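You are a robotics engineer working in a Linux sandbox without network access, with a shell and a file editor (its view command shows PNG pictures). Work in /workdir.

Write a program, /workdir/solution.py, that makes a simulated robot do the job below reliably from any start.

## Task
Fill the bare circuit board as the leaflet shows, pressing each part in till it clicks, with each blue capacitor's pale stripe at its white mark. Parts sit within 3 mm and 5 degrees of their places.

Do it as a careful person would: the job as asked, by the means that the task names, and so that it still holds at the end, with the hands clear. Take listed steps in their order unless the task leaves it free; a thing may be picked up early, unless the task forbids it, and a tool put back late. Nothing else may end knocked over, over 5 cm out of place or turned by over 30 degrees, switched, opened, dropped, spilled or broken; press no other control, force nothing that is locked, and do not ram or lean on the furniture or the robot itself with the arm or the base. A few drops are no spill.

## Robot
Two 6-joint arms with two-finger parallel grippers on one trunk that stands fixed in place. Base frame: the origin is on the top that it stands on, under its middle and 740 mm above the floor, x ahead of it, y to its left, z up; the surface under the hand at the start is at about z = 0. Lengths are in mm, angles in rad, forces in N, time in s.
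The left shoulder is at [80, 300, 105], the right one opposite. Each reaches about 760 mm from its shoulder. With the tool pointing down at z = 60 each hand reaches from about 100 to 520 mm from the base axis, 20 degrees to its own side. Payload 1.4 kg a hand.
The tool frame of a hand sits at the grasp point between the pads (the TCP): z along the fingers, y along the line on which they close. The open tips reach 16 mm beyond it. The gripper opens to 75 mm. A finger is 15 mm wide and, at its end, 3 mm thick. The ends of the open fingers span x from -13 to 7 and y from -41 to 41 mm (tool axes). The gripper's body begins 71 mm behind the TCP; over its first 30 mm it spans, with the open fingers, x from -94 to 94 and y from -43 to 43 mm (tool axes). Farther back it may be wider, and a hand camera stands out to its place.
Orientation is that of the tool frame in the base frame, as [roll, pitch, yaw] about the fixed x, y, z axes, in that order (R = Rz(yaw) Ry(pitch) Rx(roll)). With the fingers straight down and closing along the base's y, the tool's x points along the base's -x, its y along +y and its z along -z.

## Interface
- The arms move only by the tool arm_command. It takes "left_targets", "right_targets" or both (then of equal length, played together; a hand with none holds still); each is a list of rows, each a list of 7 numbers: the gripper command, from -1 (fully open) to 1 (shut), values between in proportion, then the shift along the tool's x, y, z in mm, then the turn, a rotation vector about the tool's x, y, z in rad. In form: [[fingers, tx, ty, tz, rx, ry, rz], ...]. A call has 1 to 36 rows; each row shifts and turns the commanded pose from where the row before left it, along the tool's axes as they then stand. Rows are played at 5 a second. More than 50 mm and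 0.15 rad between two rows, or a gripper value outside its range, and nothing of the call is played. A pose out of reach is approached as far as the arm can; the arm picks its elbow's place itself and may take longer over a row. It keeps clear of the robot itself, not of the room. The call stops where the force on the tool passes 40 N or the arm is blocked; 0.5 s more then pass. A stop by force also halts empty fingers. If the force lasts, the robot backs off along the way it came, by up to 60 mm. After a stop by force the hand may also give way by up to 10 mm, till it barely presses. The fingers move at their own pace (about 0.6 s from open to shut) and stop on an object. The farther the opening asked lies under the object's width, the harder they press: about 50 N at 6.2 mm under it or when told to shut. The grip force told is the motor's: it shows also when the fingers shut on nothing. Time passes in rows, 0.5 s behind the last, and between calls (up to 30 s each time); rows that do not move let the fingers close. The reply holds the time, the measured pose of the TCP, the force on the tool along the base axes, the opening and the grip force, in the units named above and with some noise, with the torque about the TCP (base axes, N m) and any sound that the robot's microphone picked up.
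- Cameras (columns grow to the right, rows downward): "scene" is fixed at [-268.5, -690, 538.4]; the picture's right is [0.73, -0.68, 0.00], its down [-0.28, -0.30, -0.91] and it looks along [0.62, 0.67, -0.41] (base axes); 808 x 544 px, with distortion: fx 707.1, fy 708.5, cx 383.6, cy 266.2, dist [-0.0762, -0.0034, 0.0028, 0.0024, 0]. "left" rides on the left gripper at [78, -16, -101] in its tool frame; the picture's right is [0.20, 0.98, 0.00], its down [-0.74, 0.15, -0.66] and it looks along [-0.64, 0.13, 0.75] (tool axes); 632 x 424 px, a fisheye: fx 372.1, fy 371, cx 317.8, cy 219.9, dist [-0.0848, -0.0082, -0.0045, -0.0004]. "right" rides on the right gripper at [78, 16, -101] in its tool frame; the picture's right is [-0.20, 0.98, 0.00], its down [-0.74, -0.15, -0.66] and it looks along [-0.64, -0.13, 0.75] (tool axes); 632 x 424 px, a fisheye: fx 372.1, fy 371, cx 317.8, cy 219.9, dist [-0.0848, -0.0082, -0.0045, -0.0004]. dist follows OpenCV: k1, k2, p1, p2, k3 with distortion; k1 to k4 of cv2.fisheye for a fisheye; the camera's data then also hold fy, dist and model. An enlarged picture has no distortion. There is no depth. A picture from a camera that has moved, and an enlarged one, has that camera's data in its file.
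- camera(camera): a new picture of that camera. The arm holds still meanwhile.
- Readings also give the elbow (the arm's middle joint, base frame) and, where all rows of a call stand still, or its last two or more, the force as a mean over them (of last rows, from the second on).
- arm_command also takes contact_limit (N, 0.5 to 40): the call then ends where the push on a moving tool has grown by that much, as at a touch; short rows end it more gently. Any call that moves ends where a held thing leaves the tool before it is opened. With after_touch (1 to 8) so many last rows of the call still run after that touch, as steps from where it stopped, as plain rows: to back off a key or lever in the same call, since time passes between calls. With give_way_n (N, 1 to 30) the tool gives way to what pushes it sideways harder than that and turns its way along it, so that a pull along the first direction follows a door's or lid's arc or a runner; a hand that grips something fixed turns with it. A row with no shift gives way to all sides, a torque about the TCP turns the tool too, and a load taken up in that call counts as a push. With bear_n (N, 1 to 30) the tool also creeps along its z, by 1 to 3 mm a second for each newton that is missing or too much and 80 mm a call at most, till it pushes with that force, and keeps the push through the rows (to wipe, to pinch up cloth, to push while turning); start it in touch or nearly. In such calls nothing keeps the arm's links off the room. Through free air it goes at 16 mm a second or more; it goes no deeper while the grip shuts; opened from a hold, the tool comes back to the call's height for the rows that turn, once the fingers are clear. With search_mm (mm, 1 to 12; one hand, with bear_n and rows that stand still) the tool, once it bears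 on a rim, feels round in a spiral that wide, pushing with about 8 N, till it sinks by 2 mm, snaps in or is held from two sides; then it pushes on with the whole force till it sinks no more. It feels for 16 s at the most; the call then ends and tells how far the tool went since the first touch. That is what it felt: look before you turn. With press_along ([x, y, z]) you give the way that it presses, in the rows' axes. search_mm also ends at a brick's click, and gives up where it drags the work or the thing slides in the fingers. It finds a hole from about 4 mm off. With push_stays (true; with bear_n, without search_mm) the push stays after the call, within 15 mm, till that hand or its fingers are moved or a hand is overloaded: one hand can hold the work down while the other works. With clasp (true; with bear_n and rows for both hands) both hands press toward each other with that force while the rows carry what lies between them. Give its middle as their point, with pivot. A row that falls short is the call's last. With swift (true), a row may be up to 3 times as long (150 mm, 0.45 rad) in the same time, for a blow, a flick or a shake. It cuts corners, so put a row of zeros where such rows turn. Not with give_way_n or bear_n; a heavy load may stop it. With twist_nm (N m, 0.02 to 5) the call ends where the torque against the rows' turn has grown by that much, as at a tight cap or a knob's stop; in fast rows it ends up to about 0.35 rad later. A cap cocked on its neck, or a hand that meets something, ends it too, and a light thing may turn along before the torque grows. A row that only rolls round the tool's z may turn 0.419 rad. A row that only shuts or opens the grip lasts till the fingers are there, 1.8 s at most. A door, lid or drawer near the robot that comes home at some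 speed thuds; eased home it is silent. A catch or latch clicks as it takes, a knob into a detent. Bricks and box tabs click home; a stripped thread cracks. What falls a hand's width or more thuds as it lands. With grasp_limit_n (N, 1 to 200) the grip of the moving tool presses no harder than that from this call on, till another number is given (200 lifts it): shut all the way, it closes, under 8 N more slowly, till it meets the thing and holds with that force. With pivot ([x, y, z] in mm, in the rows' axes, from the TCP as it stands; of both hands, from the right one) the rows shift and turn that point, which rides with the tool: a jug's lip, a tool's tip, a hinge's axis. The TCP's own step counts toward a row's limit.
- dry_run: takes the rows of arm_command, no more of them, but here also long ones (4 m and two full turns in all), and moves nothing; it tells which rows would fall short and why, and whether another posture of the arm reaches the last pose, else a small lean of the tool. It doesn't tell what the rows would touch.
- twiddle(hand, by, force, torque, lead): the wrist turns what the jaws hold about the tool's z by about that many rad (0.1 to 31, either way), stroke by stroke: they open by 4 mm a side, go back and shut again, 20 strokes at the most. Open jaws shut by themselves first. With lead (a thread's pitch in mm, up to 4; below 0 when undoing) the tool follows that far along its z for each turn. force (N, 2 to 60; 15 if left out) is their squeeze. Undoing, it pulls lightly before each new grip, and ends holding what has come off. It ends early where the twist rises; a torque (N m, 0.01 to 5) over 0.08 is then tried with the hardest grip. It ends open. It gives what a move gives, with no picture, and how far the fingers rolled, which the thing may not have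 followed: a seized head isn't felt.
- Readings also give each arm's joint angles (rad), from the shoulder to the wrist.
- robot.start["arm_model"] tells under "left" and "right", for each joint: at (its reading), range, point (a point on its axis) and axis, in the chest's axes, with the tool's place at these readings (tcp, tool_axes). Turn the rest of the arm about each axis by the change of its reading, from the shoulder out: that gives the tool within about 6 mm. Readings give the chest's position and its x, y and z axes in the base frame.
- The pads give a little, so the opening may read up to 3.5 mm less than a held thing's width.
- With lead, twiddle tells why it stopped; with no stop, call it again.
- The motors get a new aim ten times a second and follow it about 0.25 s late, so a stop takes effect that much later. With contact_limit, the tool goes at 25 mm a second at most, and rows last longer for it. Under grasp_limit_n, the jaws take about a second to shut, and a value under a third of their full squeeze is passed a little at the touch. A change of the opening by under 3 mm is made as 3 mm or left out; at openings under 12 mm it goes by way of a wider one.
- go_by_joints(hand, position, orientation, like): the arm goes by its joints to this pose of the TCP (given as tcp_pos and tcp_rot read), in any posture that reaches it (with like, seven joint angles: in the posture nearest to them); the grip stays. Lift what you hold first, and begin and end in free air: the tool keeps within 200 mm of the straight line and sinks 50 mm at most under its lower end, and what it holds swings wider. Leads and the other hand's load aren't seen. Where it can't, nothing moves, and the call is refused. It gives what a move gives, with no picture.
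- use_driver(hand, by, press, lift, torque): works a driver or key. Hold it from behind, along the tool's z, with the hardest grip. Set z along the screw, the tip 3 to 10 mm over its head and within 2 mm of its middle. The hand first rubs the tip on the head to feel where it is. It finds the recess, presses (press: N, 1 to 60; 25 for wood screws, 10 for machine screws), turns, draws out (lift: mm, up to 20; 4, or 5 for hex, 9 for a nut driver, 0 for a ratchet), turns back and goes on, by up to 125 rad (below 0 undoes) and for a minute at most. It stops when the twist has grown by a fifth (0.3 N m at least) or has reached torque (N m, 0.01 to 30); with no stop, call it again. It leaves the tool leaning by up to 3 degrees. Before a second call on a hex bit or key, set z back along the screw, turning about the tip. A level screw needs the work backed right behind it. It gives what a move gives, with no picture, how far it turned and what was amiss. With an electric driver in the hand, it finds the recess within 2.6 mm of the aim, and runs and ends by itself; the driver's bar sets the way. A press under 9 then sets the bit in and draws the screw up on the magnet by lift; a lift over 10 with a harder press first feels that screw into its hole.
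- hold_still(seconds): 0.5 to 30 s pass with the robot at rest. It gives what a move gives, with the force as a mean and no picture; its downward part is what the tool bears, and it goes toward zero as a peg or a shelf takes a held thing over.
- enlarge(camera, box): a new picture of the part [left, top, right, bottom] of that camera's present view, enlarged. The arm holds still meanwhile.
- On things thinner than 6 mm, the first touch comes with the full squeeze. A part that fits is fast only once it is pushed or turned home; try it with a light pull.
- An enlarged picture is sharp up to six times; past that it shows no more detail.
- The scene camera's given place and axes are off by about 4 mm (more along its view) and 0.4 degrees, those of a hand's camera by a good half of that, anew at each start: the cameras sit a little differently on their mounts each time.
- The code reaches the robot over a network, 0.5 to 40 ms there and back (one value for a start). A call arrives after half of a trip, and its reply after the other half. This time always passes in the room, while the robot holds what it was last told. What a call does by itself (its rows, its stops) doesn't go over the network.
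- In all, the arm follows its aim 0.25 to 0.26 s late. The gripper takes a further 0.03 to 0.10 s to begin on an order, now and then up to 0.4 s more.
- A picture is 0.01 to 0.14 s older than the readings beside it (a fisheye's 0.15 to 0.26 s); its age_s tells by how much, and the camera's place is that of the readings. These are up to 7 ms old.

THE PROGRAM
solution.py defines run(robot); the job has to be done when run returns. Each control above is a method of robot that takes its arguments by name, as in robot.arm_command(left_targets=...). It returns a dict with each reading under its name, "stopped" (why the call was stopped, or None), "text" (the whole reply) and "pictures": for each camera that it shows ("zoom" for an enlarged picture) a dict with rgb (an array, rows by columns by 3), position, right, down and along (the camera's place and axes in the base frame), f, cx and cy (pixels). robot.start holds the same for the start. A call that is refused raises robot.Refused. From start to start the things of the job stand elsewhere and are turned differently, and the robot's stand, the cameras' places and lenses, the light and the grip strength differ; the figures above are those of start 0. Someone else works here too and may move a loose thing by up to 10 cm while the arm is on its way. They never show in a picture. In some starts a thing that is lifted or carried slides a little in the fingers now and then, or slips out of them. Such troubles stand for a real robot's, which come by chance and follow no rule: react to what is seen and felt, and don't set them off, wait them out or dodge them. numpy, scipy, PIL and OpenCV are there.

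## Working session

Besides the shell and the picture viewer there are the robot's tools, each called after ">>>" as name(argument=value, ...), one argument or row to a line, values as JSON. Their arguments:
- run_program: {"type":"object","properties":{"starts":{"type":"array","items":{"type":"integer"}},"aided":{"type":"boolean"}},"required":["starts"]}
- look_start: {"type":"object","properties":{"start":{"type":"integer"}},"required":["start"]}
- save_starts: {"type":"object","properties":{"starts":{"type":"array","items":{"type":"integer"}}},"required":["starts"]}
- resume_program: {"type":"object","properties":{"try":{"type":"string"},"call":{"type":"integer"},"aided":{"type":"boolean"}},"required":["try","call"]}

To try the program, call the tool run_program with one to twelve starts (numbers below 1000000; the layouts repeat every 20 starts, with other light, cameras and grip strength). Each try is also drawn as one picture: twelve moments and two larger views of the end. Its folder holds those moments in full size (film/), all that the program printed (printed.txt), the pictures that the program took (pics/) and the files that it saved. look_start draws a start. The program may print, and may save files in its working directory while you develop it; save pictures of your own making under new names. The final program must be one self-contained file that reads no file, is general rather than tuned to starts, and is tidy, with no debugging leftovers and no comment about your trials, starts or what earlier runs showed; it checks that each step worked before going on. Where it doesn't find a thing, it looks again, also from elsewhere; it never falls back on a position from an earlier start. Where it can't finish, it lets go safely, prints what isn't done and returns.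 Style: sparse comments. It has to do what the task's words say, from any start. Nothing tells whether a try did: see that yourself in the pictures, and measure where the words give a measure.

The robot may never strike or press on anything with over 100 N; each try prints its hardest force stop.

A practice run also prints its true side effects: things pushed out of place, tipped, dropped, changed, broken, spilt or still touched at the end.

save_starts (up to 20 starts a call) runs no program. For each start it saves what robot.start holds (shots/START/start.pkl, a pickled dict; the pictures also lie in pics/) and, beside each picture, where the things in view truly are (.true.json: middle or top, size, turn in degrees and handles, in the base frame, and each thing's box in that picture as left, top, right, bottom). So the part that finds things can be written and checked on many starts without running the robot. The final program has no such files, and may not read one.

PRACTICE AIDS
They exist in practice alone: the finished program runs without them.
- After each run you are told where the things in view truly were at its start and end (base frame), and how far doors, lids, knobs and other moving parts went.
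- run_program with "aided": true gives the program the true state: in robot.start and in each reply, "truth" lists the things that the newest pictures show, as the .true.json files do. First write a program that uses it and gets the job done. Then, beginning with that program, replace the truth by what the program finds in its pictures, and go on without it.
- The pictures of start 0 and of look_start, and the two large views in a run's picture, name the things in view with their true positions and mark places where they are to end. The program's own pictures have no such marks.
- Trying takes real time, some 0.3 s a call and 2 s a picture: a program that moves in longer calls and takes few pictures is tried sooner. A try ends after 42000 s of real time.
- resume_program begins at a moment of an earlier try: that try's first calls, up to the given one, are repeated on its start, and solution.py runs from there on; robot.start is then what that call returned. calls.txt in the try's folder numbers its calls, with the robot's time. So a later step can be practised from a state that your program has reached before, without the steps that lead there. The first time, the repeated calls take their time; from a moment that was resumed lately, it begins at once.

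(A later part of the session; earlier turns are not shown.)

```bash
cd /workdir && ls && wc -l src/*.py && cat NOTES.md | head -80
```

```text
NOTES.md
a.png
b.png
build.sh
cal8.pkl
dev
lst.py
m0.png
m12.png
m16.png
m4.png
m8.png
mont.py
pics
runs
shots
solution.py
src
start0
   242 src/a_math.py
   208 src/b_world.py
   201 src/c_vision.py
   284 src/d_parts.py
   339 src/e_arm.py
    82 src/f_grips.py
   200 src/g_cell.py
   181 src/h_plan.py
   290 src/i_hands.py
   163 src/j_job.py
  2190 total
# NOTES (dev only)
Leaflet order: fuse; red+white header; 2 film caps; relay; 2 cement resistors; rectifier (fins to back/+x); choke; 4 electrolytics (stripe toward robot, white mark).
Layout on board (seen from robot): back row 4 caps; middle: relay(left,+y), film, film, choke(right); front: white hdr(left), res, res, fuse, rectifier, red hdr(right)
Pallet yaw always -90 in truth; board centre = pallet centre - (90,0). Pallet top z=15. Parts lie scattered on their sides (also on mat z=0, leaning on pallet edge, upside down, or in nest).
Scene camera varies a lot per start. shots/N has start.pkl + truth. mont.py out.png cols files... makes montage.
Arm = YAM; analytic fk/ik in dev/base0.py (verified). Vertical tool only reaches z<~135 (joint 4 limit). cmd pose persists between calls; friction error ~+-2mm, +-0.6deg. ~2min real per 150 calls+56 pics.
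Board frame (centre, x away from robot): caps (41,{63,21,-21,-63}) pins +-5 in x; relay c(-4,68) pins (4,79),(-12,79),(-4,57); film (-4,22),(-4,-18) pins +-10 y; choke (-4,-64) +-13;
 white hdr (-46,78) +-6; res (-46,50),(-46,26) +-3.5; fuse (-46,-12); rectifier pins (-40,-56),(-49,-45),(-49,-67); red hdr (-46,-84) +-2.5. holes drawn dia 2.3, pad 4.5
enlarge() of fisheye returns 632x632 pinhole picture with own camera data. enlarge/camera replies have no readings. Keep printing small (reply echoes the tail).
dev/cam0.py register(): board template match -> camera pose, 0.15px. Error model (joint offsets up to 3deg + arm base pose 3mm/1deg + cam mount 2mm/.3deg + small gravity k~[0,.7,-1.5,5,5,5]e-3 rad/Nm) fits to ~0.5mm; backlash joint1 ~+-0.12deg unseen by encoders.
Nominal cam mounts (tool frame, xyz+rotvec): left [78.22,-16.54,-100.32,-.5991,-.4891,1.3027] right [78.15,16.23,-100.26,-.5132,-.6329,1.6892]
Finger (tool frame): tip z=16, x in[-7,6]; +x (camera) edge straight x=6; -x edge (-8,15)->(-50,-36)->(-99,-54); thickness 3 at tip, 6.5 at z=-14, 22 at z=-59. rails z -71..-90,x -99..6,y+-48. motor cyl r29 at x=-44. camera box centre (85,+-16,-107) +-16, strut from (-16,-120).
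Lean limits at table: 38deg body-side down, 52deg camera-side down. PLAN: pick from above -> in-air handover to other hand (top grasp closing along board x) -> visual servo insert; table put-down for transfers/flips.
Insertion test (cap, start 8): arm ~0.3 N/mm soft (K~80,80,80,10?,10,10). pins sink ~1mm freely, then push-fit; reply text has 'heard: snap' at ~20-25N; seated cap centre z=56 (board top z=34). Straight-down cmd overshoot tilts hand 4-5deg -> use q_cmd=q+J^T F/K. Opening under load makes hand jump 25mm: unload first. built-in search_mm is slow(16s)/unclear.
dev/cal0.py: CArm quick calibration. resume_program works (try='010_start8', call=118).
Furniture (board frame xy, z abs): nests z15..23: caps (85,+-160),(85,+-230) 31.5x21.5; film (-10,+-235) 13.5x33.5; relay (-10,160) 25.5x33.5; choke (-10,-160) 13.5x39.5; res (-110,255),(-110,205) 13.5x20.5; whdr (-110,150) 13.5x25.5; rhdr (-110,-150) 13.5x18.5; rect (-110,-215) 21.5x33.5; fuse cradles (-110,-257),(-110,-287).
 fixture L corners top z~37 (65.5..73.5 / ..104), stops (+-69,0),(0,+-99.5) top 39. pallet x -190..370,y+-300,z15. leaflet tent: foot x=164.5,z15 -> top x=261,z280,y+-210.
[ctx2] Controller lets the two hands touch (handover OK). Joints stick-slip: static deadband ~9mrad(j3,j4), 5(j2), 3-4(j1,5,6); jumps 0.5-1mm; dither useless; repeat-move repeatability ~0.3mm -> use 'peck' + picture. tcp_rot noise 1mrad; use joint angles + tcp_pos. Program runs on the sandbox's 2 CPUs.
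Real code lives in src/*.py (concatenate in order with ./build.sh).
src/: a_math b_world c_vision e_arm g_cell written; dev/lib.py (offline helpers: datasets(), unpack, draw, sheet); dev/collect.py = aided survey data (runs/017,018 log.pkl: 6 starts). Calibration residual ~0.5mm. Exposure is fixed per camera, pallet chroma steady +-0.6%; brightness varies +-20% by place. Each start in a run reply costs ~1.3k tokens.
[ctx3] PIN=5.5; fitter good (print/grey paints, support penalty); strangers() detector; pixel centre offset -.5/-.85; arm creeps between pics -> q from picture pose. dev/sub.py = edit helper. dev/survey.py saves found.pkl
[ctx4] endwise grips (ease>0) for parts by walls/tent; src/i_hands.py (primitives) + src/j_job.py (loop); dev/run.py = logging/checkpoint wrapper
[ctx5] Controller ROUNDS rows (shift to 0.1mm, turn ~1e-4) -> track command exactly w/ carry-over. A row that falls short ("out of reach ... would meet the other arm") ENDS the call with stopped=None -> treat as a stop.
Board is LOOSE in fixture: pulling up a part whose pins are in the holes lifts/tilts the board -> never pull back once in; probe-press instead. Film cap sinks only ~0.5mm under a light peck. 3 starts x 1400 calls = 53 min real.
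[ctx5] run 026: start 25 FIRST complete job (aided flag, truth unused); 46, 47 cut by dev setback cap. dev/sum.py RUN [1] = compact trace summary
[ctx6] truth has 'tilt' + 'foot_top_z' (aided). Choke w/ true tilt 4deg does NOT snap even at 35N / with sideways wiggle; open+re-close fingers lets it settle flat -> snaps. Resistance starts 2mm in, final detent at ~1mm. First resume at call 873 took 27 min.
```

View /workdir/a.png

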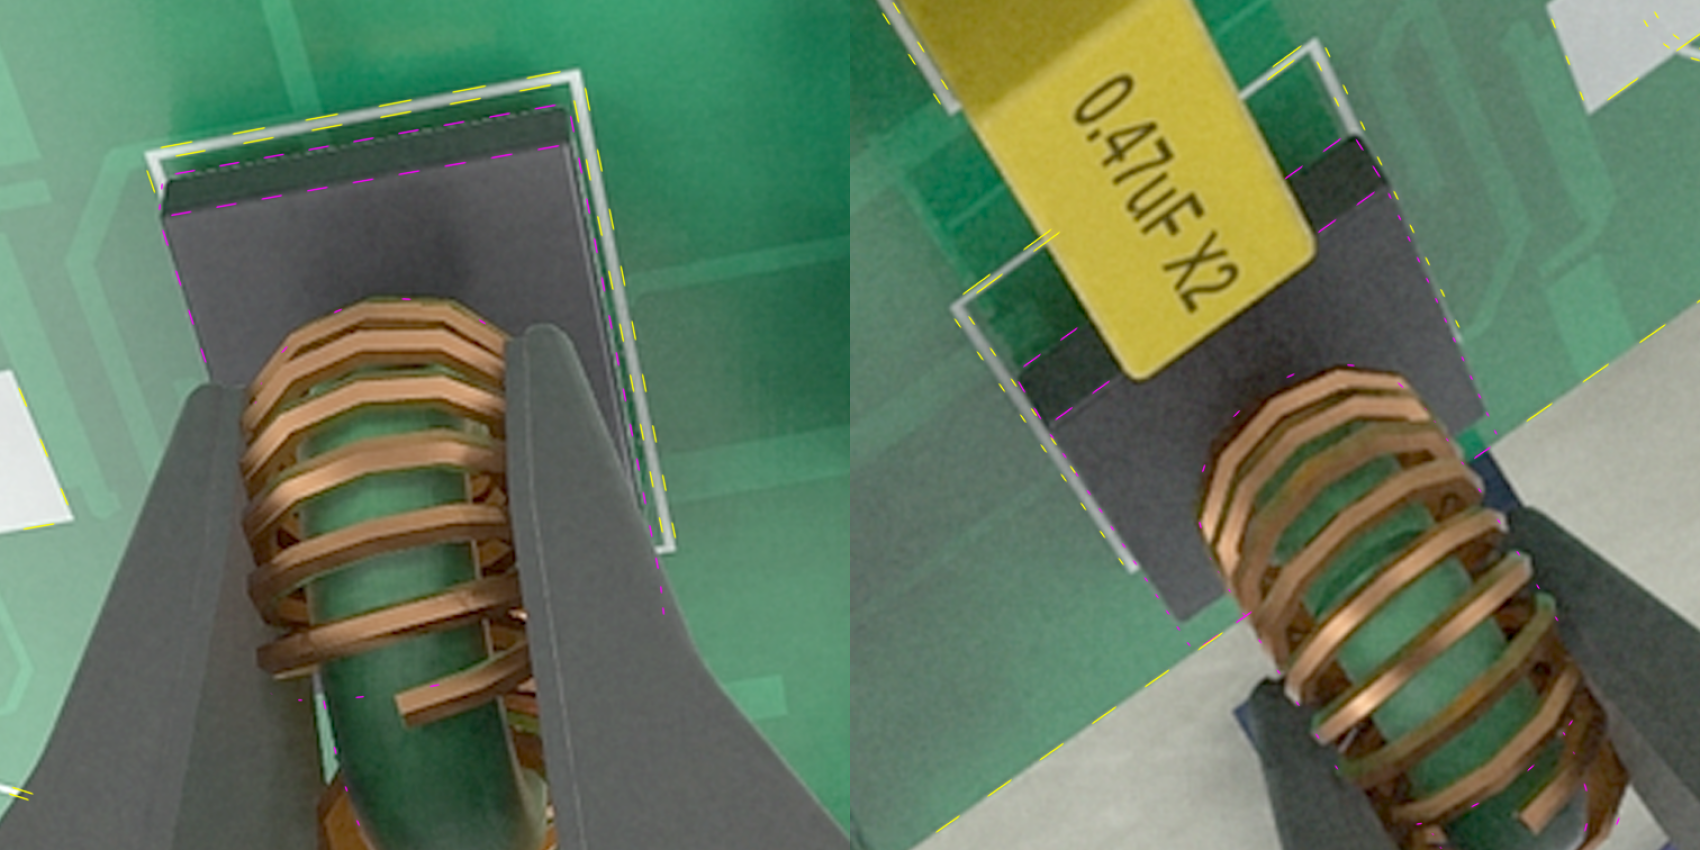

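```bash
cd /workdir && cat src/e_arm.py
```

```text
# ---------------------------------------------------------------- the arms

OPEN = 75.
SAG = np.array([0, .8, -.7, 5.5, 6, 0]) * 1e-3
BACKLASH = np.array([2.3, .25, .25, .25, .5, .5]) * 1e-3
STICTION = np.array([3.5, 5, 7, 7, 4, 4]) * 1e-3
ERROR_SPREAD = np.r_[[.04] * 6, [2.5] * 3, [.005] * 3, 150, 150, 4, .01, .01, .2, [5e-4] * 3, 2e-3, 3e-3, 1e-3]
UNMODELLED = np.diag(np.repeat([.35, .0013], 3) ** 2)
ROOM = Body([lathe([(60, 0), (60, 75)], 'other', sides=10), box(60, 60, (0, 700), 'other'),
             box((780, 900), 2000, (0, 900), 'other'), box((0, 900), (580, 900), (0, 220), 'other')])


class Setback(Exception):
    """A step did not work out; the job looks again and goes on from what it then finds."""


class Balked(Setback):
    """The robot would not go on, to keep clear of itself."""


def weight_torques(q):
    upper = q[..., 1]
    fore = upper + q[..., 2] - np.pi / 2
    hand = fore + q[..., 3] - np.pi / 2
    wrist = -(.87 + .88 * np.cos(q[..., 4])) * np.sin(hand)
    elbow = wrist + 5.4 * np.cos(fore) + 1.6 * np.sin(fore)
    return np.stack([0 * upper, elbow + 9.1 * np.sin(upper), elbow, wrist, -.6 * np.sin(q[..., 4]) * np.cos(hand), 0 * upper], -1)


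def between(A, B, step=20., swing=.1):
    """Poses along the straight line from A to B, without A."""
    spin = log6(inv(A) @ B)[3:]
    count = int(max(1, np.ceil(norm(B[:3, 3] - A[:3, 3]) / step), np.ceil(norm(spin) / swing)))
    share = np.arange(1, count + 1)[:, None] / count
    poses = A @ exp6(share * np.r_[0, 0, 0, spin])
    poses[:, :3, 3] = A[:3, 3] + share * (B[:3, 3] - A[:3, 3])
    return poses


def densify(path, step=40., swing=.135):
    """Joint positions along a path, without its start, close enough together to be rows."""
    if slack(np.array(path)).min() < -.15:
        raise Setback('an arm cannot go that way')
    out = []
    for a, b in zip(path, path[1:]):
        poses = forward(np.linspace(a, b, 13))
        count = np.ceil(12 * max(norm(np.diff(poses[:, :3, 3], axis=0)).max() / step,
                                 angle_between(poses[1:], poses[:-1]).max() / swing, 1e-3))
        out += list(np.linspace(a, b, int(count) + 1)[1:])
    return np.array(out)


def told_pose(picture):
    return pose(Rotation.from_matrix(np.array([picture[k] for k in ('right', 'down', 'along')]).T).as_matrix(), picture['position'])


def finger_pairs(opening, count=None):
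    """Points on both fingers in the tool's frame, for each opening."""
    points = FINGER_POINTS[:count] + np.multiply.outer(opening, [[0, .5, 0]])
    return np.concatenate([points, points * (1, -1, 1)], -2)


class Arm:
    """One arm: its readings, its calibration against the board, its moves and its camera."""

    def __init__(self, robot, name):
        self.robot, self.name, self.side, self.other = robot, name, SIDE[name], None
        self.foot = pose(position=np.array(robot.start['chest position']) + (60, 300 * self.side, 0))
        self.base = shift(-380) @ self.foot
        self.errors, self.doubt, self.sightings = np.zeros(24), np.diag(ERROR_SPREAD ** 2), []
        self.motors = self.q = None
        self.note(robot.start)
        self.aim, self.command, self.adrift, self.trail = self.q, forward(self.q), False, []
        self.opening, self.load, self.clicks = OPEN, None, 0
        self.home = np.array([.12 * self.side, -.05, 1.45, 1., 0, 0])
        picture = robot.start['pictures'][name]
        self.mount = inv(self.foot @ forward(self.q)) @ told_pose(picture)
        self.palm, self.palm_balls = palm(self.mount)
        self.wide, self.gain = View(picture), np.ones(3)

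    def note(self, reply):
        j = self.joints = reply[self.name + '_joint angles']
        q = np.array([-self.side * j[0], j[1], j[3], j[4], self.side * (j[5] - np.pi / 2), self.side * j[6]])
        miss = reply[self.name + '_tcp_pos'] - (self.foot @ forward(q))[:3, 3]
        self.turn_motors(q + np.linalg.pinv(jacobian(q)[:3]) @ miss)
        self.width, self.force = reply[self.name + '_width'], np.array(reply[self.name + '_contact_force'])

    def turn_motors(self, motors):
        """The links trail the motors by their backlash."""
        self.motors, self.q = motors, motors if self.q is None else np.clip(self.q, motors - BACKLASH, motors + BACKLASH)

    @property
    def parked(self):
        return np.abs(self.aim - self.home).max() < .02

    # -- where things truly are

    def true_joints(self, q, errors):
        torques = weight_torques(q)
        return q + errors[..., :6] + (SAG + errors[..., 18:]) * torques + 1.3e-3 * np.tanh(10 * torques) * (0, 0, 0, 1, 1, 0)

    @property
    def stand(self):
        return self.base @ exp6(self.errors[12:18])

    def tool_at(self, q):
        return self.stand @ forward(self.true_joints(q, self.errors))

    @property
    def tool(self):
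        return self.tool_at(self.q)

    def lens(self, errors=None):
        errors = self.errors if errors is None else errors
        return pose(position=errors[..., 6:9]) @ self.mount @ exp6(errors[..., 6:12] * [0, 0, 0, 1, 1, 1])

    def joints_for(self, T):
        true = backward(inv(self.stand) @ T)
        q = true - self.errors[:6]
        for _ in range(2):
            q = q + true - self.true_joints(q, self.errors)
        return q

    def camera_slopes(self, q):
        """The camera's poses at these joint readings, and how each calibration error moves them."""
        errors = self.errors + np.vstack([np.zeros(24), np.eye(24) * 1e-5])
        cameras = self.base @ exp6(errors[:, 12:18]) @ forward(self.true_joints(q[:, None], errors)) @ self.lens(errors)
        return cameras[:, 0], np.swapaxes(twist_at(cameras[:, :1, :3, 3], cameras[:, 1:] @ inv(cameras[:, :1])), 1, 2) / 1e-5

    def learn(self, view, information):
        """Fit the joint offsets, the stand and the camera's mount to all the camera poses seen so far."""
        self.sightings.append((view.q, view.T, information @ np.linalg.inv(np.eye(6) + UNMODELLED @ information)))
        q, seen, weights = map(np.array, zip(*self.sightings))
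        trust = np.ones(len(q))
        for step in range(4):
            cameras, slopes = self.camera_slopes(q)
            miss = twist_at(cameras[:, :3, 3], seen @ inv(cameras))
            if step > 1:
                trust = 1 / (1 + np.einsum('ni,nij,nj->n', miss, weights, miss) / 25)
            weighted = np.swapaxes(slopes, 1, 2) @ weights * trust[:, None, None]
            self.doubt = np.linalg.inv((weighted @ slopes).sum(0) + np.diag(ERROR_SPREAD ** -2))
            self.errors = self.errors + self.doubt @ ((weighted @ miss[..., None]).sum(0)[:, 0] - self.errors / ERROR_SPREAD ** 2)

    # -- what the arm takes up

    def hand_bodies(self, T, opening):
        return [(FINGERS[s], T @ shift(y=s * opening / 2)) for s in (1, -1)] + [(self.palm, T)]

    def bodies(self, q=None, opening=None):
        *links, tool = (self.stand @ T for T in link_frames(self.true_joints(self.q if q is None else q, self.errors)))
        links[0] = links[0] @ shift(-20)
        return list(zip(LINKS, links)) + self.hand_bodies(tool, self.width if opening is None else opening)

    def carried(self):
        return [(self.load.kind.body, self.tool @ self.load.grip)] if self.load else []

    def hand_balls(self, opening):
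        return np.concatenate([finger_pairs(opening), self.palm_balls[:, :3]]), np.r_[np.zeros(2 * len(FINGER_POINTS)), self.palm_balls[:, 3]]

    def body_gap(self, q, scene, most=15.):
        """Room that the links have in the scene, and that the hand has from its own arm."""
        frames = link_frames(self.true_joints(q, self.errors))
        balls = np.concatenate([apply(self.stand @ T, points) for T, points in zip(frames, LINK_BALLS)], -2)
        gap = clearance(scene, balls, 52, most)
        points, radii = self.hand_balls(40)
        for body, T in zip(LINKS[:2], (frames[0] @ shift(-20), frames[1])):
            gap = np.minimum(gap, clearance([(body, np.eye(4))], apply(inv(T) @ frames[-1], points[::3]), radii[::3] + 10, most))
        return gap

    def gap(self, q, scene, most=15., as_now=True):
        points, radii = self.hand_balls(max(self.opening, self.width) if as_now else 40)
        if self.load and as_now:
            extra = apply(self.load.grip, self.load.kind.points)
            points, radii = np.concatenate([points, extra]), np.r_[radii, np.zeros(len(extra))]
        return np.minimum(clearance(scene, apply(self.tool_at(q), points), radii, most), self.body_gap(q, scene, most))

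    # -- moving

    def play(self, qs, **options):
        """Send joint positions as rows."""
        qs = densify([self.aim, *np.clip(qs, LOW + .002, HIGH - .002)], 46, .142)
        for at in range(0, len(qs), 36):
            chunk, rows, command = qs[at:at + 36], [], self.command
            for T in forward(chunk):
                # The controller rounds each row, so the next row makes up for it.
                step = log6(inv(command) @ T)
                rows.append([1 - 2 * self.opening / OPEN, *step[:3].round(1).tolist(), *step[3:].round(4).tolist()])
                command = command @ exp6(rows[-1][1:])
            reply = self.robot.arm_command(**{self.name + '_targets': rows}, **options)
            short = re.search(r'out of reach\D*(\d*)', reply['text'])
            for q in chunk[:-1] if not (reply['stopped'] or short) else []:
                self.turn_motors(np.clip(self.motors, q - 2 * STICTION, q + 2 * STICTION))
            self.note(reply)
            self.other.note(reply)
            passed, self.aim, self.command = [self.aim, *chunk], chunk[-1], command
            self.clicks += any(word in line for line in reply['text'].splitlines() if 'heard' in line for word in ('snap', 'click'))
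            if reply['stopped'] or short:
                row = 0 if reply['stopped'] else min(int(short[1] or 0), len(chunk))
                way = np.linspace(*passed[row - 1:row + 1], 20) if row else [self.motors]
                self.aim = min(way, key=lambda q: norm(q - self.motors))
                self.command, self.adrift = forward(self.aim), True
                raise (Setback(f"the {self.name} arm stopped: {reply['stopped']}") if reply['stopped'] else
                       Balked(f'the {self.name} arm could not reach'))

    def reset_command(self):
        """After a stop the commanded pose is known only roughly; this sets it outright."""
        T = self.foot @ self.command
        try:
            self.note(self.robot.go_by_joints(hand=self.name, position=T[:3, 3].tolist(), like=list(self.joints),
                                              orientation=Rotation.from_matrix(T[:3, :3]).as_euler('xyz').tolist()))
            self.adrift = False
        except self.robot.Refused:
            pass

    def follow(self, path, step=40.):
        qs = list(densify([self.aim, *path], step))
        last = [self.aim, *qs][-2]
        self.play(qs[:-1] + [.35 * last + .65 * qs[-1], .08 * last + .92 * qs[-1], qs[-1], qs[-1]])

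    def glide(self, T, step=8.):
        """Go in a straight line, with the command ahead of each joint by its friction."""
        path = self.joints_for(between(self.tool, T, step))
        if slack(path).min() < -.02:
            raise Setback(f'the {self.name} arm cannot go that way')
        self.follow(path + .8 * STICTION * np.clip((path[-1] - self.q) / .003, -1, 1))

    def away(self, T, move, pivot=np.zeros(3)):
        """Joint positions from a pose along a straight move; where the wrist runs out, the tool leans about the pivot."""
        pivot, path, least = apply(T, pivot), [], 0
        axis = unit(np.cross(pivot - self.stand[:3, 3], UP))
        leaning = about(pivot, np.outer(np.radians(np.arange(0, 45, 2)), np.r_[0, 0, 0, axis])) @ T
        for step in np.linspace(0, move, int(norm(move) / 9) + 2):
            options = self.joints_for(pose(position=step) @ leaning[least:least + 5])
            good = np.flatnonzero(slack(options) > .02)
            if not len(good):
                break
            path.append(options[good[0]])
            least += good[0]
        return path

    def set_opening(self, opening):
        self.opening = float(np.clip(opening, 0, OPEN))
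        self.play([self.aim] * 5)

    def route(self, goal, scene, margin=14.):
        """Joint positions to pass on a free way to the goal, or None."""
        ends = self.gap(np.array([self.q, goal]), scene, margin)

        def free(a, b):
            qs = densify([a, b], 14, .09)
            places = self.tool_at(qs)[:, :3, 3]
            allowed = [gap - 1 + .15 * norm(places - self.tool_at(q)[:3, 3]) for gap, q in zip(ends, (self.q, goal))]
            return (self.gap(qs, scene, margin) >= np.minimum(np.minimum(*allowed), margin - 1)).all()

        def raised(q):
            T = self.tool_at(q)
            options = [q, *self.joints_for(np.array([shift(z=50) @ T, T @ shift(z=-50)])),
                       q - (0, .15, .05, 0, 0, 0), q - (0, .35, .15, 0, 0, 0), q - (0, .6, .1, 0, 0, 0)]
            return [o for o in options if slack(o) > 0 or o is q]

        def length(path):
            return norm(np.diff([self.q, *path], axis=0) * (1, 1, 1, .5, .4, .3)).sum()

        known = {}

        def passable(path):
            for a, b in zip([self.q, *path], path):
                key = a.tobytes() + b.tobytes()
                if key not in known:
                    known[key] = np.array_equal(a, b) or free(a, b)
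                if not known[key]:
                    return False
            return True

        pairs = sorted(([a, b, goal] for a in raised(self.q) for b in raised(goal)), key=length)
        detours = (self.q + goal) / 2 + RANDOM.normal(0, 1, (200, 6)) * (.4, .4, .4, .4, .4, .6) - (0, .3, .1, 0, 0, 0)
        detours = detours[slack(detours) > .05]
        detours = detours[self.gap(detours, scene, margin) >= margin][:12]
        longer = sorted(([a, via, b, goal] for a, b, _ in pairs for via in detours), key=length)
        return next(filter(passable, pairs + [[*self.trail[-2::-1], goal]] + longer), None)

    def travel(self, goal, scene, path=None):
        for berth in (20, 40, 60):
            path = path or self.route(goal, scene) or self.route(goal, scene, 8)
            if path is None:
                break
            try:
                self.trail = [self.q] + [q for q, before in zip(path, [None, *path]) if q is not before and q is not self.q]
                self.follow(self.trail[1:])
                return self.adrift and self.reset_command()
            except Balked:
                path = None
                scene = scene + [(body, pose(position=offset) @ T) for body, T in self.other.bodies()[2:]
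                                 for offset in berth * np.vstack([np.eye(3), -np.eye(3)])]
        raise Setback(f'the {self.name} arm has no free way')

    def settle(self, T, point=np.zeros(3), within=.7, tries=5):
        """Work against the joints' friction till a point of the tool is where the pose T has it."""
        goal, levers = self.joints_for(T), np.maximum(norm(jacobian(self.q, point)[:3].T), 60)
        for _ in range(tries):
            if norm(apply(self.tool, point) - apply(T, point)) < within and angle_between(self.tool, T) < .015:
                break
            miss, ahead = goal - self.q, self.aim - self.q
            push = np.sign(miss) * np.maximum(np.sign(miss) * ahead, .6 * STICTION) + .8 * miss
            self.play([self.q + np.where(np.abs(miss) * levers > .5 * within, np.clip(push, -.025, .025), .7 * ahead)] * 2)
        return norm(apply(self.tool, point) - apply(T, point))

    # -- looking

    def outlooks(self, targets, distance, elevation, count=4000):
        """Joint positions that show a target above the fingers, with the direction that each looks from."""
        around, up = RANDOM.uniform(0, 2 * np.pi, count), np.radians(RANDOM.uniform(*elevation, count))
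        targets = np.atleast_2d(targets)[RANDOM.integers(len(np.atleast_2d(targets)), size=count)]
        cameras = (pose(position=targets) @ turn(Z, around) @ turn(Y, np.pi / 2 + up) @ shift(z=-RANDOM.uniform(*distance, count))
                   @ turn(Z, RANDOM.uniform(-np.pi, np.pi, count)) @ turn(Y, RANDOM.uniform(-.25, .25, count))
                   @ turn(X, -RANDOM.uniform(.28, .38, count)))
        q = self.joints_for(cameras @ inv(self.lens()))
        keep = slack(q) > .08
        return q[keep], cameras[keep]

    def look(self, point=None, radius=None):
        """A wide picture, or an enlarged one of a ball."""
        if point is None:
            picture = self.robot.camera(camera=self.name)['pictures'][self.name]
        else:
            local = apply(inv(self.tool @ self.lens()), point)
            centre, half = self.wide.project_local(local), np.clip(self.wide.focus[0] * radius / norm(local), 40, 200)
            centre = np.clip(centre, half / 2, self.wide.size - half / 2)
            bounds = np.r_[np.maximum(centre - half, 0), np.minimum(centre + half, self.wide.size - 1)]
            picture = self.robot.enlarge(camera=self.name, box=[int(v) for v in bounds])['pictures']['zoom']
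        self.turn_motors(backward(inv(self.foot) @ told_pose(picture) @ inv(self.mount)))
        view = View(picture, self.tool @ self.lens(), self.hand_bodies(inv(self.lens()), self.width)[:2] + [(RAILS, inv(self.lens()))],
                    self.bodies()[:2] + self.other.bodies())
        slopes = self.camera_slopes(self.q[None])[1][0]
        view.sureness = np.linalg.inv(slopes @ self.doubt @ slopes.T + 2 * UNMODELLED)
        view.name, view.gain, view.q = self.name, self.gain, self.q
        return view
```

```bash
cd /workdir && cat src/i_hands.py src/j_job.py
```

```text
# ---------------------------------------------------------------- handling a part

DETOUR = 2 * (STICTION + BACKLASH) + .005
PECK_DEPTH = 5.
PRESSES = (6, 11, 16, 21, 26, 30, 34)
FLEX = np.array([0, .8, .8, 5.5, 6, 0]) * 1e-6 * STIFFNESS


def sureness(T, lengths, angle):
    """Information on a pose, from its spreads along the axes of T."""
    out = np.eye(6) / angle ** 2
    out[:3, :3] = T[:3, :3] / np.square(lengths) @ T[:3, :3].T
    return out


def feet(kind):
    """The points of a part that have to find their places on the board."""
    return np.array([(0, y, 5.) for y in (-15, 15)]) if kind is FUSE else np.c_[kind.pins, np.full(len(kind.pins), -PIN)]


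class Misfit:
    """How far a part's feet are above and beside their places, for the nearest pose that fills the same place as the goal."""

    def __init__(self, kind, T, goal):
        if kind is FUSE:
            roll = (inv(goal) @ T)[:3, :3]
            goal = goal @ about(kind.middle, [0, 0, 0, 0, np.arctan2(roll[X, Z] - roll[Z, X], roll[X, X] + roll[Z, Z]), 0])
        offsets = apply(T, feet(kind)) - apply(goal, feet(kind))
        self.goal, self.angle = goal, angle_between(T, goal)
        self.height, self.aside = offsets[:, Z].mean(), norm(offsets[:, :2]).max()
        depth = PIN + 1.2 * (kind is FUSE) - offsets[:, Z].max()
        self.in_line = self.angle < .07 and self.aside < .8 and depth > -2.4
        self.entered = depth > .15 and self.aside < 1 or depth > 1 + (kind is FUSE) and self.aside < 2.5


class Hands(Planner):
    def zoom(self, arm, part, T, margin=12.):
        return arm.look(apply(T, part.kind.middle), part.kind.body.radius + margin)

    def track(self, part, T, views, spread, held=False):
        """The part's fit in these views, from where it should be; None if it isn't there."""
        kind, scene = part.kind, self.things(part)
        clues = [Clues(view, scene, apply(T, kind.middle)) for view in views]
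        fit = follow_up(kind, T, clues, scene, spread)
        return fit if fit.edges > .3 and (held or fit.edges > .4 and fit.quality > .5) else None

    def way_out(self, arm, T, length=STAND_OFF):
        """Joint positions along the roomiest of some straight ways from a tool pose into free air."""
        scene = self.obstacles(arm)
        paths = [arm.away(T, length * unit(up * UP - (1 - up) * T[:3, Z])) for up in (1, .5, 0)]
        paths = [np.array(path) for path in paths if len(path) > 1]
        return max(paths, key=lambda path: (arm.gap(path[1:], scene, 5) + 3).sum(), default=np.zeros((0, 6)))

    def withdraw(self, arm):
        path = self.way_out(arm, arm.tool)
        if len(path):
            arm.follow(path[1:])

    def come_down(self, arm, T):
        path = self.way_out(arm, T)
        if not len(path):
            raise Setback(f'the {arm.name} arm has no way down')
        arm.travel(path[-1], self.obstacles(arm))
        arm.follow(path[-2::-1])

    def let_go(self, arm, wider=5.):
        arm.load = None
        arm.set_opening(max(arm.width + 1 + wider, 12))

    def forget(self, part, near):
        self.loose = [other for other in self.loose if other is not part]
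        self.last_seen = near * (1, 1, 0)

    def spread_fingers(self, part, grip):
        """The opening, and the shift along it, that leave each finger the most room between the part and other things."""
        gaps, tool, best = np.arange(.5, 6.1, .5), part.T @ grip.G, []
        for side in (1, -1):
            points = apply(tool, (FINGER_POINTS + np.multiply.outer(grip.width / 2 + gaps, [[0, 1, 0]])) * (1, side, 1))
            room = clearance(self.things(part), points + 2 * UP, 0, 2.5)
            best.append(gaps[np.argmax(np.minimum(gaps, room) + .05 * gaps)])
        return min(grip.width + sum(best), OPEN), (best[0] - best[1]) / 2

    def close_on(self, arm, part, T, grip, aside=0.):
        """From the stand-off, bring the open fingers round the part at pose T and shut them."""
        goal = T @ grip.G @ shift(y=aside)
        clear = min(TIP + 3 - apply(inv(grip.G), part.kind.bulk.corners)[:, Z].min(), STAND_OFF)
        for back in (clear, 0):
            arm.glide(goal @ shift(z=-back))
            miss = arm.settle(goal @ shift(z=-back), 10 * UP)
        if miss < 2.5:
            arm.set_opening(0)
        if miss >= 2.5 or abs(arm.width + 1 - grip.width) > 2.5:
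            arm.set_opening(max(arm.width + 4, grip.width + 6))
            arm.glide(goal @ shift(z=-STAND_OFF))
            raise Setback(f'the {arm.name} hand did not get hold of the {part.kind.name}')

    def note_grip(self, arm, part, T):
        part.grip = inv(arm.tool) @ T
        part.hold.G = inv(part.grip)[None]

    def take_on(self, arm, part, grip):
        self.loose = [other for other in self.loose if other is not part]
        arm.load, arm.other.load, part.hold = part, None, grip[None]
        part.hold.cost = np.zeros(1)
        self.note_grip(arm, part, arm.tool @ inv(grip.G))

    def check_grip(self, arm):
        """See how the part sits in the fingers."""
        part = arm.load
        view = self.zoom(arm, part, arm.tool @ part.grip)
        T = arm.tool @ part.grip
        fit = self.track(part, T, [view], sureness(arm.tool, (1.2, .6, 1.2), .05), True)
        if fit:
            self.note_grip(arm, part, fit.each[0])
        return fit

    def pick(self, arm, part, grip):
        self.park(arm.other)
        arm.opening, aside = self.spread_fingers(part, grip)
        arm.travel(arm.joints_for(part.T @ grip.G @ shift(y=aside, z=-STAND_OFF)), self.obstacles(arm))
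        fit = self.track(part, part.T, [self.zoom(arm, part, part.T)], sureness(np.eye(4), (2.5, 2.5, 1), .06))
        if not fit or not same_pose(part.kind, fit.each[0], part.T, 9, .2 if fit.edges > .5 else .08):
            self.forget(part, part.middle)
            raise Setback(f'the {part.kind.name} is not where it was')
        try:
            self.close_on(arm, part, fit.each[0], grip, aside)
        except Setback:
            self.forget(part, part.middle)
            raise
        self.take_on(arm, part, grip)
        self.withdraw(arm)
        self.check_grip(arm)

    def hand_over(self, part, leg):
        giver, taker, grip = leg.giver, leg.taker, leg.second
        self.park(taker)
        giver.travel(giver.joints_for(leg.meeting @ inv(part.grip)), self.obstacles(giver))
        taker.opening = min(grip.width + 8, OPEN)
        taker.travel(taker.joints_for(giver.tool @ part.grip @ grip.G @ shift(z=-STAND_OFF)), self.obstacles(taker))
        before = part.grip
        views = [self.zoom(arm, part, giver.tool @ part.grip, 16) for arm in (taker, giver)]
        views[0].sureness = np.linalg.inv(np.linalg.inv(views[0].sureness) + np.diag(np.repeat([1.5, .008], 3) ** 2))
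        fit = self.track(part, giver.tool @ part.grip, views, sureness(giver.tool, (1.2, .6, 1.2), .05), True)
        if not fit:
            raise Setback(f'the {part.kind.name} was not seen in the {giver.name} hand')
        self.note_grip(giver, part, fit.each[1])
        rooms = [hands_apart(giver, Grips(inv(held)[None], part.hold.width, *[None] * 3), taker, grip[None], 8)[0, 0]
                 for held in (before, part.grip)]
        if not same_pose(part.kind, before, part.grip, 6, .25) or rooms[1] < min(rooms[0] - .7, 1):
            raise Setback(f'the {part.kind.name} has shifted in the fingers')
        self.close_on(taker, part, fit.each[0], grip)
        self.let_go(giver, 8)
        self.take_on(taker, part, grip)
        giver.glide(giver.tool @ shift(z=-STAND_OFF - 6))
        self.check_grip(taker)
        self.park(giver)

    def put_down(self, arm, part, goal):
        self.park(arm.other)
        T = goal @ inv(part.grip)
        self.come_down(arm, shift(z=5) @ T)
        arm.settle(shift(z=5) @ T, within=1.5)
        arm.glide(shift(z=-1.5) @ T)
        part.T = arm.tool @ part.grip
        part.T[Z, 3] = goal[Z, 3]
        self.loose.append(part)
        self.let_go(arm, 8)
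        self.withdraw(arm)
        fit = self.track(part, part.T, [self.zoom(arm, part, part.T)], sureness(np.eye(4), (2.5, 2.5, .5), .08))
        if not fit or unlikely(part.kind, fit.T, self.things(part)) > 1:
            self.forget(part, part.middle)
        else:
            part.T = resting(part.kind, fit.T, self.things(part))

    def watch(self, arm, part, goal):
        """Bring the other arm's camera to where it sees the part over its place, from across the holder's view."""
        kind, watcher = part.kind, arm.other
        centre = apply(goal, kind.middle / 2) + 6 * UP
        down = arm.joints_for(goal @ inv(part.grip))
        pressed = down + np.outer(np.linspace(0, PRESSES[-1], 4), pressing(down, apply(part.grip, feet(kind).mean(0))))
        qs, cameras = watcher.outlooks(centre, (170, 350), (14, 55), 24000)
        eyes, own = cameras[:, :3, 3], unit((arm.tool @ arm.lens())[:3, 3] - centre)
        rays = unit(eyes - centre)
        cost = 2 * (rays @ own) ** 2 + (1 + (kind is CHOKE)) * (unit(rays[:, :2]) @ unit(own[:2])) ** 2 + norm(eyes - centre) / 400
        order = np.argsort(cost)[:4000]
        order = order[watcher.gap(qs[order], self.obstacles(watcher), 18) >= 18][:900]
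        order = order[watcher.body_gap(qs[order], [body for q in pressed for body in arm.bodies(q)]) > 10]
        order = [i for i in order[::len(order) // 250 + 1] if arm.body_gap(pressed, watcher.bodies(qs[i])).min() > 10]
        scene = self.things() + arm.bodies()
        telling = kind.points[(kind.points[:, Z] < 4) | (kind is not CHOKE)]
        telling = apply(shift(z=PIN) @ goal, np.concatenate([telling[::len(telling) // 25], *[feet(kind)] * 3]))
        around = circle(kind.size[:2].max() / 2 + 8, BOARD_TOP + 1, *goal[:2, 3], 16)
        order.sort(key=lambda i: cost[i] - 3 * in_sight(scene, eyes[i], telling).mean() - in_sight(scene, eyes[i], around).mean())
        return self.visit(watcher, qs[order], 18) is not None

    def gauge(self, arm, part, goal, fixes):
        """The held part's fit over the board; fixes keeps what each camera's pose had to be corrected by."""
        views = []
        for each, fix in fixes.items():
            view = each.look(apply(inv(fix) @ goal, part.kind.middle / 2) + 5 * UP, part.kind.body.radius + 26)
            told, view.T = view.T, fix @ view.T
            if not self.anchor(view, (4, 3, 3, 2, 1.2, .8, .6)) and not self.anchor(view, (7, 7, 5, 5, 4, 3, 2, 1.2, .8, .6)):
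                view.sureness = view.sureness / 9
            fixes[each] = view.T @ inv(told)
            views.append(view)
        fit = self.track(part, fixes[arm] @ arm.tool @ part.grip, views, sureness(arm.tool, (1.2, .8, 1.2), .05), True)
        if not fit:
            raise Setback(f'the {part.kind.name} was not seen over its place')
        return fit

    def peck(self, arm, aim, height):
        """Rise, and come down on the aim with every joint turning the same way each time."""
        lift = 9 * (arm.joints_for(shift(z=1) @ arm.tool_at(aim)) - aim)
        top = aim + lift * .6 + np.where(lift < -.003, -1, 1) * np.maximum(np.abs(lift), DETOUR)
        rise = [arm.q + share * lift for share in (0, .5, 1, 1.2)] if height < PIN + 3 else []
        arm.play(rise + [top, top] + [aim + share * lift for share in (1.6, 1.5, 1.2, 1, .8, .6, .45, .3, .18, .08, 0, 0)])

    def press(self, arm, part, miss, fixes, clicks):
        """Push straight down, harder and harder, till the part clicks; tells whether its pins were in their holes."""
        tool, base, trim, entered = arm.tool, arm.q, np.zeros(6), miss.entered
        foot = apply(part.grip, feet(part.kind).mean(0))
        push = pressing(base, foot)
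        with contextlib.suppress(Setback):
            for force in PRESSES:
                aim = base + force * push + trim
                arm.play([*np.linspace(arm.aim, aim, 6)[1:], aim])
                if arm.clicks > clicks:
                    break
                flex = force * push * FLEX
                bent = arm.tool_at(arm.q - flex)
                if force == PRESSES[1] and not entered:
                    fit = self.gauge(arm, part, miss.goal, {**fixes, arm: fixes[arm] @ bent @ inv(arm.tool)})
                    entered = Misfit(part.kind, fit.T, miss.goal).entered
                    if not entered:
                        break
                sunk = np.clip(apply(tool, foot) - apply(bent, foot), 0, 7)[Z]
                base = arm.joints_for(shift(z=-sunk) @ tool) + flex
                trim[3:] += .7 * (base - arm.q)[3:]
        arm.play([*np.linspace(arm.aim, arm.q + 2 * push, 8)[1:], arm.q])
        return entered

    def drive_home(self, arm, part, goal, fixes):
        """Set the part down lightly, see by how much it misses, and try again till it can be pressed in."""
        kind, clicks, pecks, forced = part.kind, arm.clicks, 0, 0
        aim = arm.joints_for(inv(fixes[arm]) @ shift(z=PIN + 1) @ goal @ inv(part.grip))
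        self.peck(arm, aim, PIN + 9)
        while pecks < 12:
            fit = self.gauge(arm, part, goal, fixes)
            self.note_grip(arm, part, inv(fixes[arm]) @ fit.each[0])
            miss, landed, tool = Misfit(kind, fit.T, goal), arm.q, arm.tool
            goal = miss.goal
            if miss.entered and forced:
                if forced > 2 and miss.height < .5 or forced > 5:
                    return fit.T, miss.height < .5
                # A part that is held askew jams; let go for a moment, it settles into its holes.
                arm.set_opening(max(arm.width + 6, 12))
                arm.set_opening(0)
            if miss.entered or miss.in_line and not forced or arm.clicks > clicks:
                entered = self.press(arm, part, miss, fixes, clicks)
                if arm.clicks > clicks:
                    return goal, True
                if entered:
                    forced += 1
                    continue
            if miss.angle > .4 or not len(self.holds(arm, part, goal, part.hold, True, 2)):
                raise Setback(f'the {kind.name} has shifted in the fingers')
            motion = shift(*RANDOM.normal(0, .08 * max(pecks - 4, 0), 2), miss.height) @ goal @ inv(fit.T)
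            aim = aim + (arm.joints_for(motion @ tool) - landed) * (1 if pecks < 2 else .75)
            above = Misfit(kind, arm.tool_at(aim) @ inv(tool) @ fit.T, goal).height
            aim = arm.joints_for(shift(z=(PIN - PECK_DEPTH if miss.aside < 6 else PIN + 1) - above) @ arm.tool_at(aim))
            self.peck(arm, aim, miss.height)
            pecks, forced = pecks + 1, 0
        raise Setback(f'the {kind.name} did not go into its place')

    def insert(self, arm, part, leg):
        fixes = {}
        self.park(arm.other)
        self.come_down(arm, shift(z=PIN + 10) @ leg.goal @ inv(part.grip))
        for each in [arm, arm.other][:1 + self.watch(arm, part, leg.goal)]:
            view = self.sight(each, unsure=True)
            fixes[each] = view.T @ inv(each.tool @ each.lens())
        part.T, part.fast = self.drive_home(arm, part, leg.goal, fixes)
        part.place = leg.place
        self.seated.append(part)
        self.let_go(arm)
        with contextlib.suppress(Setback):
            self.park(arm.other)
        self.withdraw(arm)


# ---------------------------------------------------------------- the job

EASES = (0, .7, 1.4)


class Job(Hands):
    def __init__(self, robot):
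        super().__init__(robot)
        self.last_seen, self.in_the_way = None, None

    def begin(self):
        for arm in self.arms:
            if not arm.parked and not arm.sightings:
                arm.follow([arm.q - (0, .15, .05, 0, 0, 0)])
            arm.opening = 0
        for arm in self.arms:
            self.park(arm)
        self.survey()

    def open_places(self):
        return [place for place in LEAFLET if not any(part.place is place for part in self.seated)]

    @property
    def held(self):
        return [arm.load for arm in self.arms if arm.load]

    def look_round(self, centre, radius):
        area, views = SEARCH_AREA[self.within_reach(SEARCH_AREA) & (norm(SEARCH_AREA - centre) < radius)], []
        for arm in sorted(self.arms, key=lambda arm: arm.parked):
            mine = area[(area[:, Y] * arm.side > -30) | (radius < 150)]
            if len(mine) and (not views or radius >= 150):
                self.park(arm.other)
                arm.opening = 0
                views += self.scan(arm, mine)
        if views:
            self.search(views, area)

    def find_again(self):
        """Look for a part that has moved or fallen, in wider and wider circles."""
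        near, self.last_seen, count = self.last_seen, None, len(self.loose)
        for radius in (45, 130, 260):
            if len(self.loose) == count and self.missing():
                self.look_round(near, radius)

    def find(self, kind):
        """Look all over for a part; one that was taken for a like one is looked at anew."""
        alike = {other for _, kinds, _ in SIGNS if kind in kinds for other in kinds}
        for doubted in ((), alike):
            self.loose = [part for part in self.loose if part.kind not in doubted]
            self.look_round(np.zeros(3), np.inf)
            if any(part.kind is kind for part in self.loose):
                return
        raise Setback(f'no {kind.name} was found')

    def set_aside(self, part):
        """The next move that takes a part to a free spot."""
        for steady, ease in itertools.product((True, not self.held), EASES):
            leg = self.leg(part, self.starts(part, ease), self.rests(part, 60, steady), lambda arm: [], False, ease)
            if leg:
                break
        else:
            self.in_the_way = None
            raise Setback(f'there is no way to set the {part.kind.name} aside')
        if self.held:
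            self.in_the_way = None
            self.put_down(leg.giver, part, leg.goal)
        else:
            self.pick(leg.giver, part, leg.first)

    def neighbour(self, parts):
        """A loose part that may be keeping the hands off these."""
        gaps = {other: min(clearance([(other.kind.bulk, other.T)], apply(part.T, part.kind.points), 0, 50) for part in parts)
                for other in self.loose if other not in parts}
        return min((other for other, gap in gaps.items() if gap < 45), key=gaps.get, default=None)

    def step(self, places):
        """Do the next move towards filling one of these places, which are all for one kind of part."""
        kind = places[0][0]
        if self.last_seen is not None and not self.held:
            return self.find_again()
        strays = [part for part in self.held + self.loose if part is self.in_the_way or part.kind is not kind
                  and (part in self.held or (np.abs(part.middle[:2]) < (70, 100)).all())]
        if strays and (not self.held or strays[0] in self.held):
            return self.set_aside(strays[0])
        parts = self.held or [part for part in self.loose if part.kind is kind]
        if not parts:
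            return self.find(kind)
        for ease in EASES[len(self.held):]:
            leg, part = self.plan(parts, places, ease)
            if leg:
                break
        else:
            self.in_the_way = parts[0] if self.held else self.neighbour(parts)
            raise Setback(f'there is no way to handle the {kind.name}')
        if not self.held:
            self.pick(leg.giver, part, leg.first)
        elif leg.taker:
            self.hand_over(part, leg)
        elif leg.place:
            self.insert(leg.giver, part, leg)
        else:
            self.put_down(leg.giver, part, leg.goal)

    def recover(self):
        """Find out what each hand still holds, and bring the hands into free air."""
        for arm in sorted(self.arms, key=lambda arm: arm.load is not None):
            with contextlib.suppress(Setback):
                arm.set_opening(arm.opening)
                if arm.load and arm.width < arm.load.hold.width[0] - 6:
                    self.forget(arm.load, arm.tool[:3, 3])
                    arm.load = None
                if not arm.load and arm.width > arm.opening + 2:
                    self.let_go(arm, 8)
                for _ in range(2):
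                    if arm.gap(arm.q[None], self.obstacles(arm))[0] < 10:
                        self.withdraw(arm)
                if arm.load:
                    self.check_grip(arm)

    def attempt(self, action, *arguments):
        try:
            action(*arguments)
            return True
        except (Setback, ValueError, self.robot.Refused) as trouble:
            print(trouble)
            with contextlib.suppress(ValueError, self.robot.Refused):
                self.recover()
            return False

    def fill(self, kind):
        """Fill the open places of one kind, as long as that gets anywhere."""
        setbacks = steps = 0
        while setbacks < 9 and steps < 40 and (places := [place for place in self.open_places() if place[0] is kind]):
            done, steps = len(self.seated), steps + 1
            if not self.attempt(self.step, places):
                setbacks += 1
                if self.held and setbacks % 3 == 0:
                    self.in_the_way = self.held[0]
            if len(self.seated) > done:
                setbacks = steps = 0

    def work(self):
        if self.surveyed or any(self.attempt(self.begin) for _ in range(3)):
            for kind in KINDS * 2:
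                self.fill(kind)

    def finish(self):
        for _ in range(3):
            if self.held:
                self.attempt(self.set_aside, self.held[0])
        for arm in self.arms * 2:
            self.attempt(self.park, arm)
        for kind, x, y in self.open_places() + [part.place for part in self.seated if not part.fast]:
            print(f'Not done: the {kind.name} at ({x}, {y}) mm from the middle of the board.')


def run(robot):
    cv2.setNumThreads(1)
    job = Job(robot)
    job.work()
    job.finish()
```

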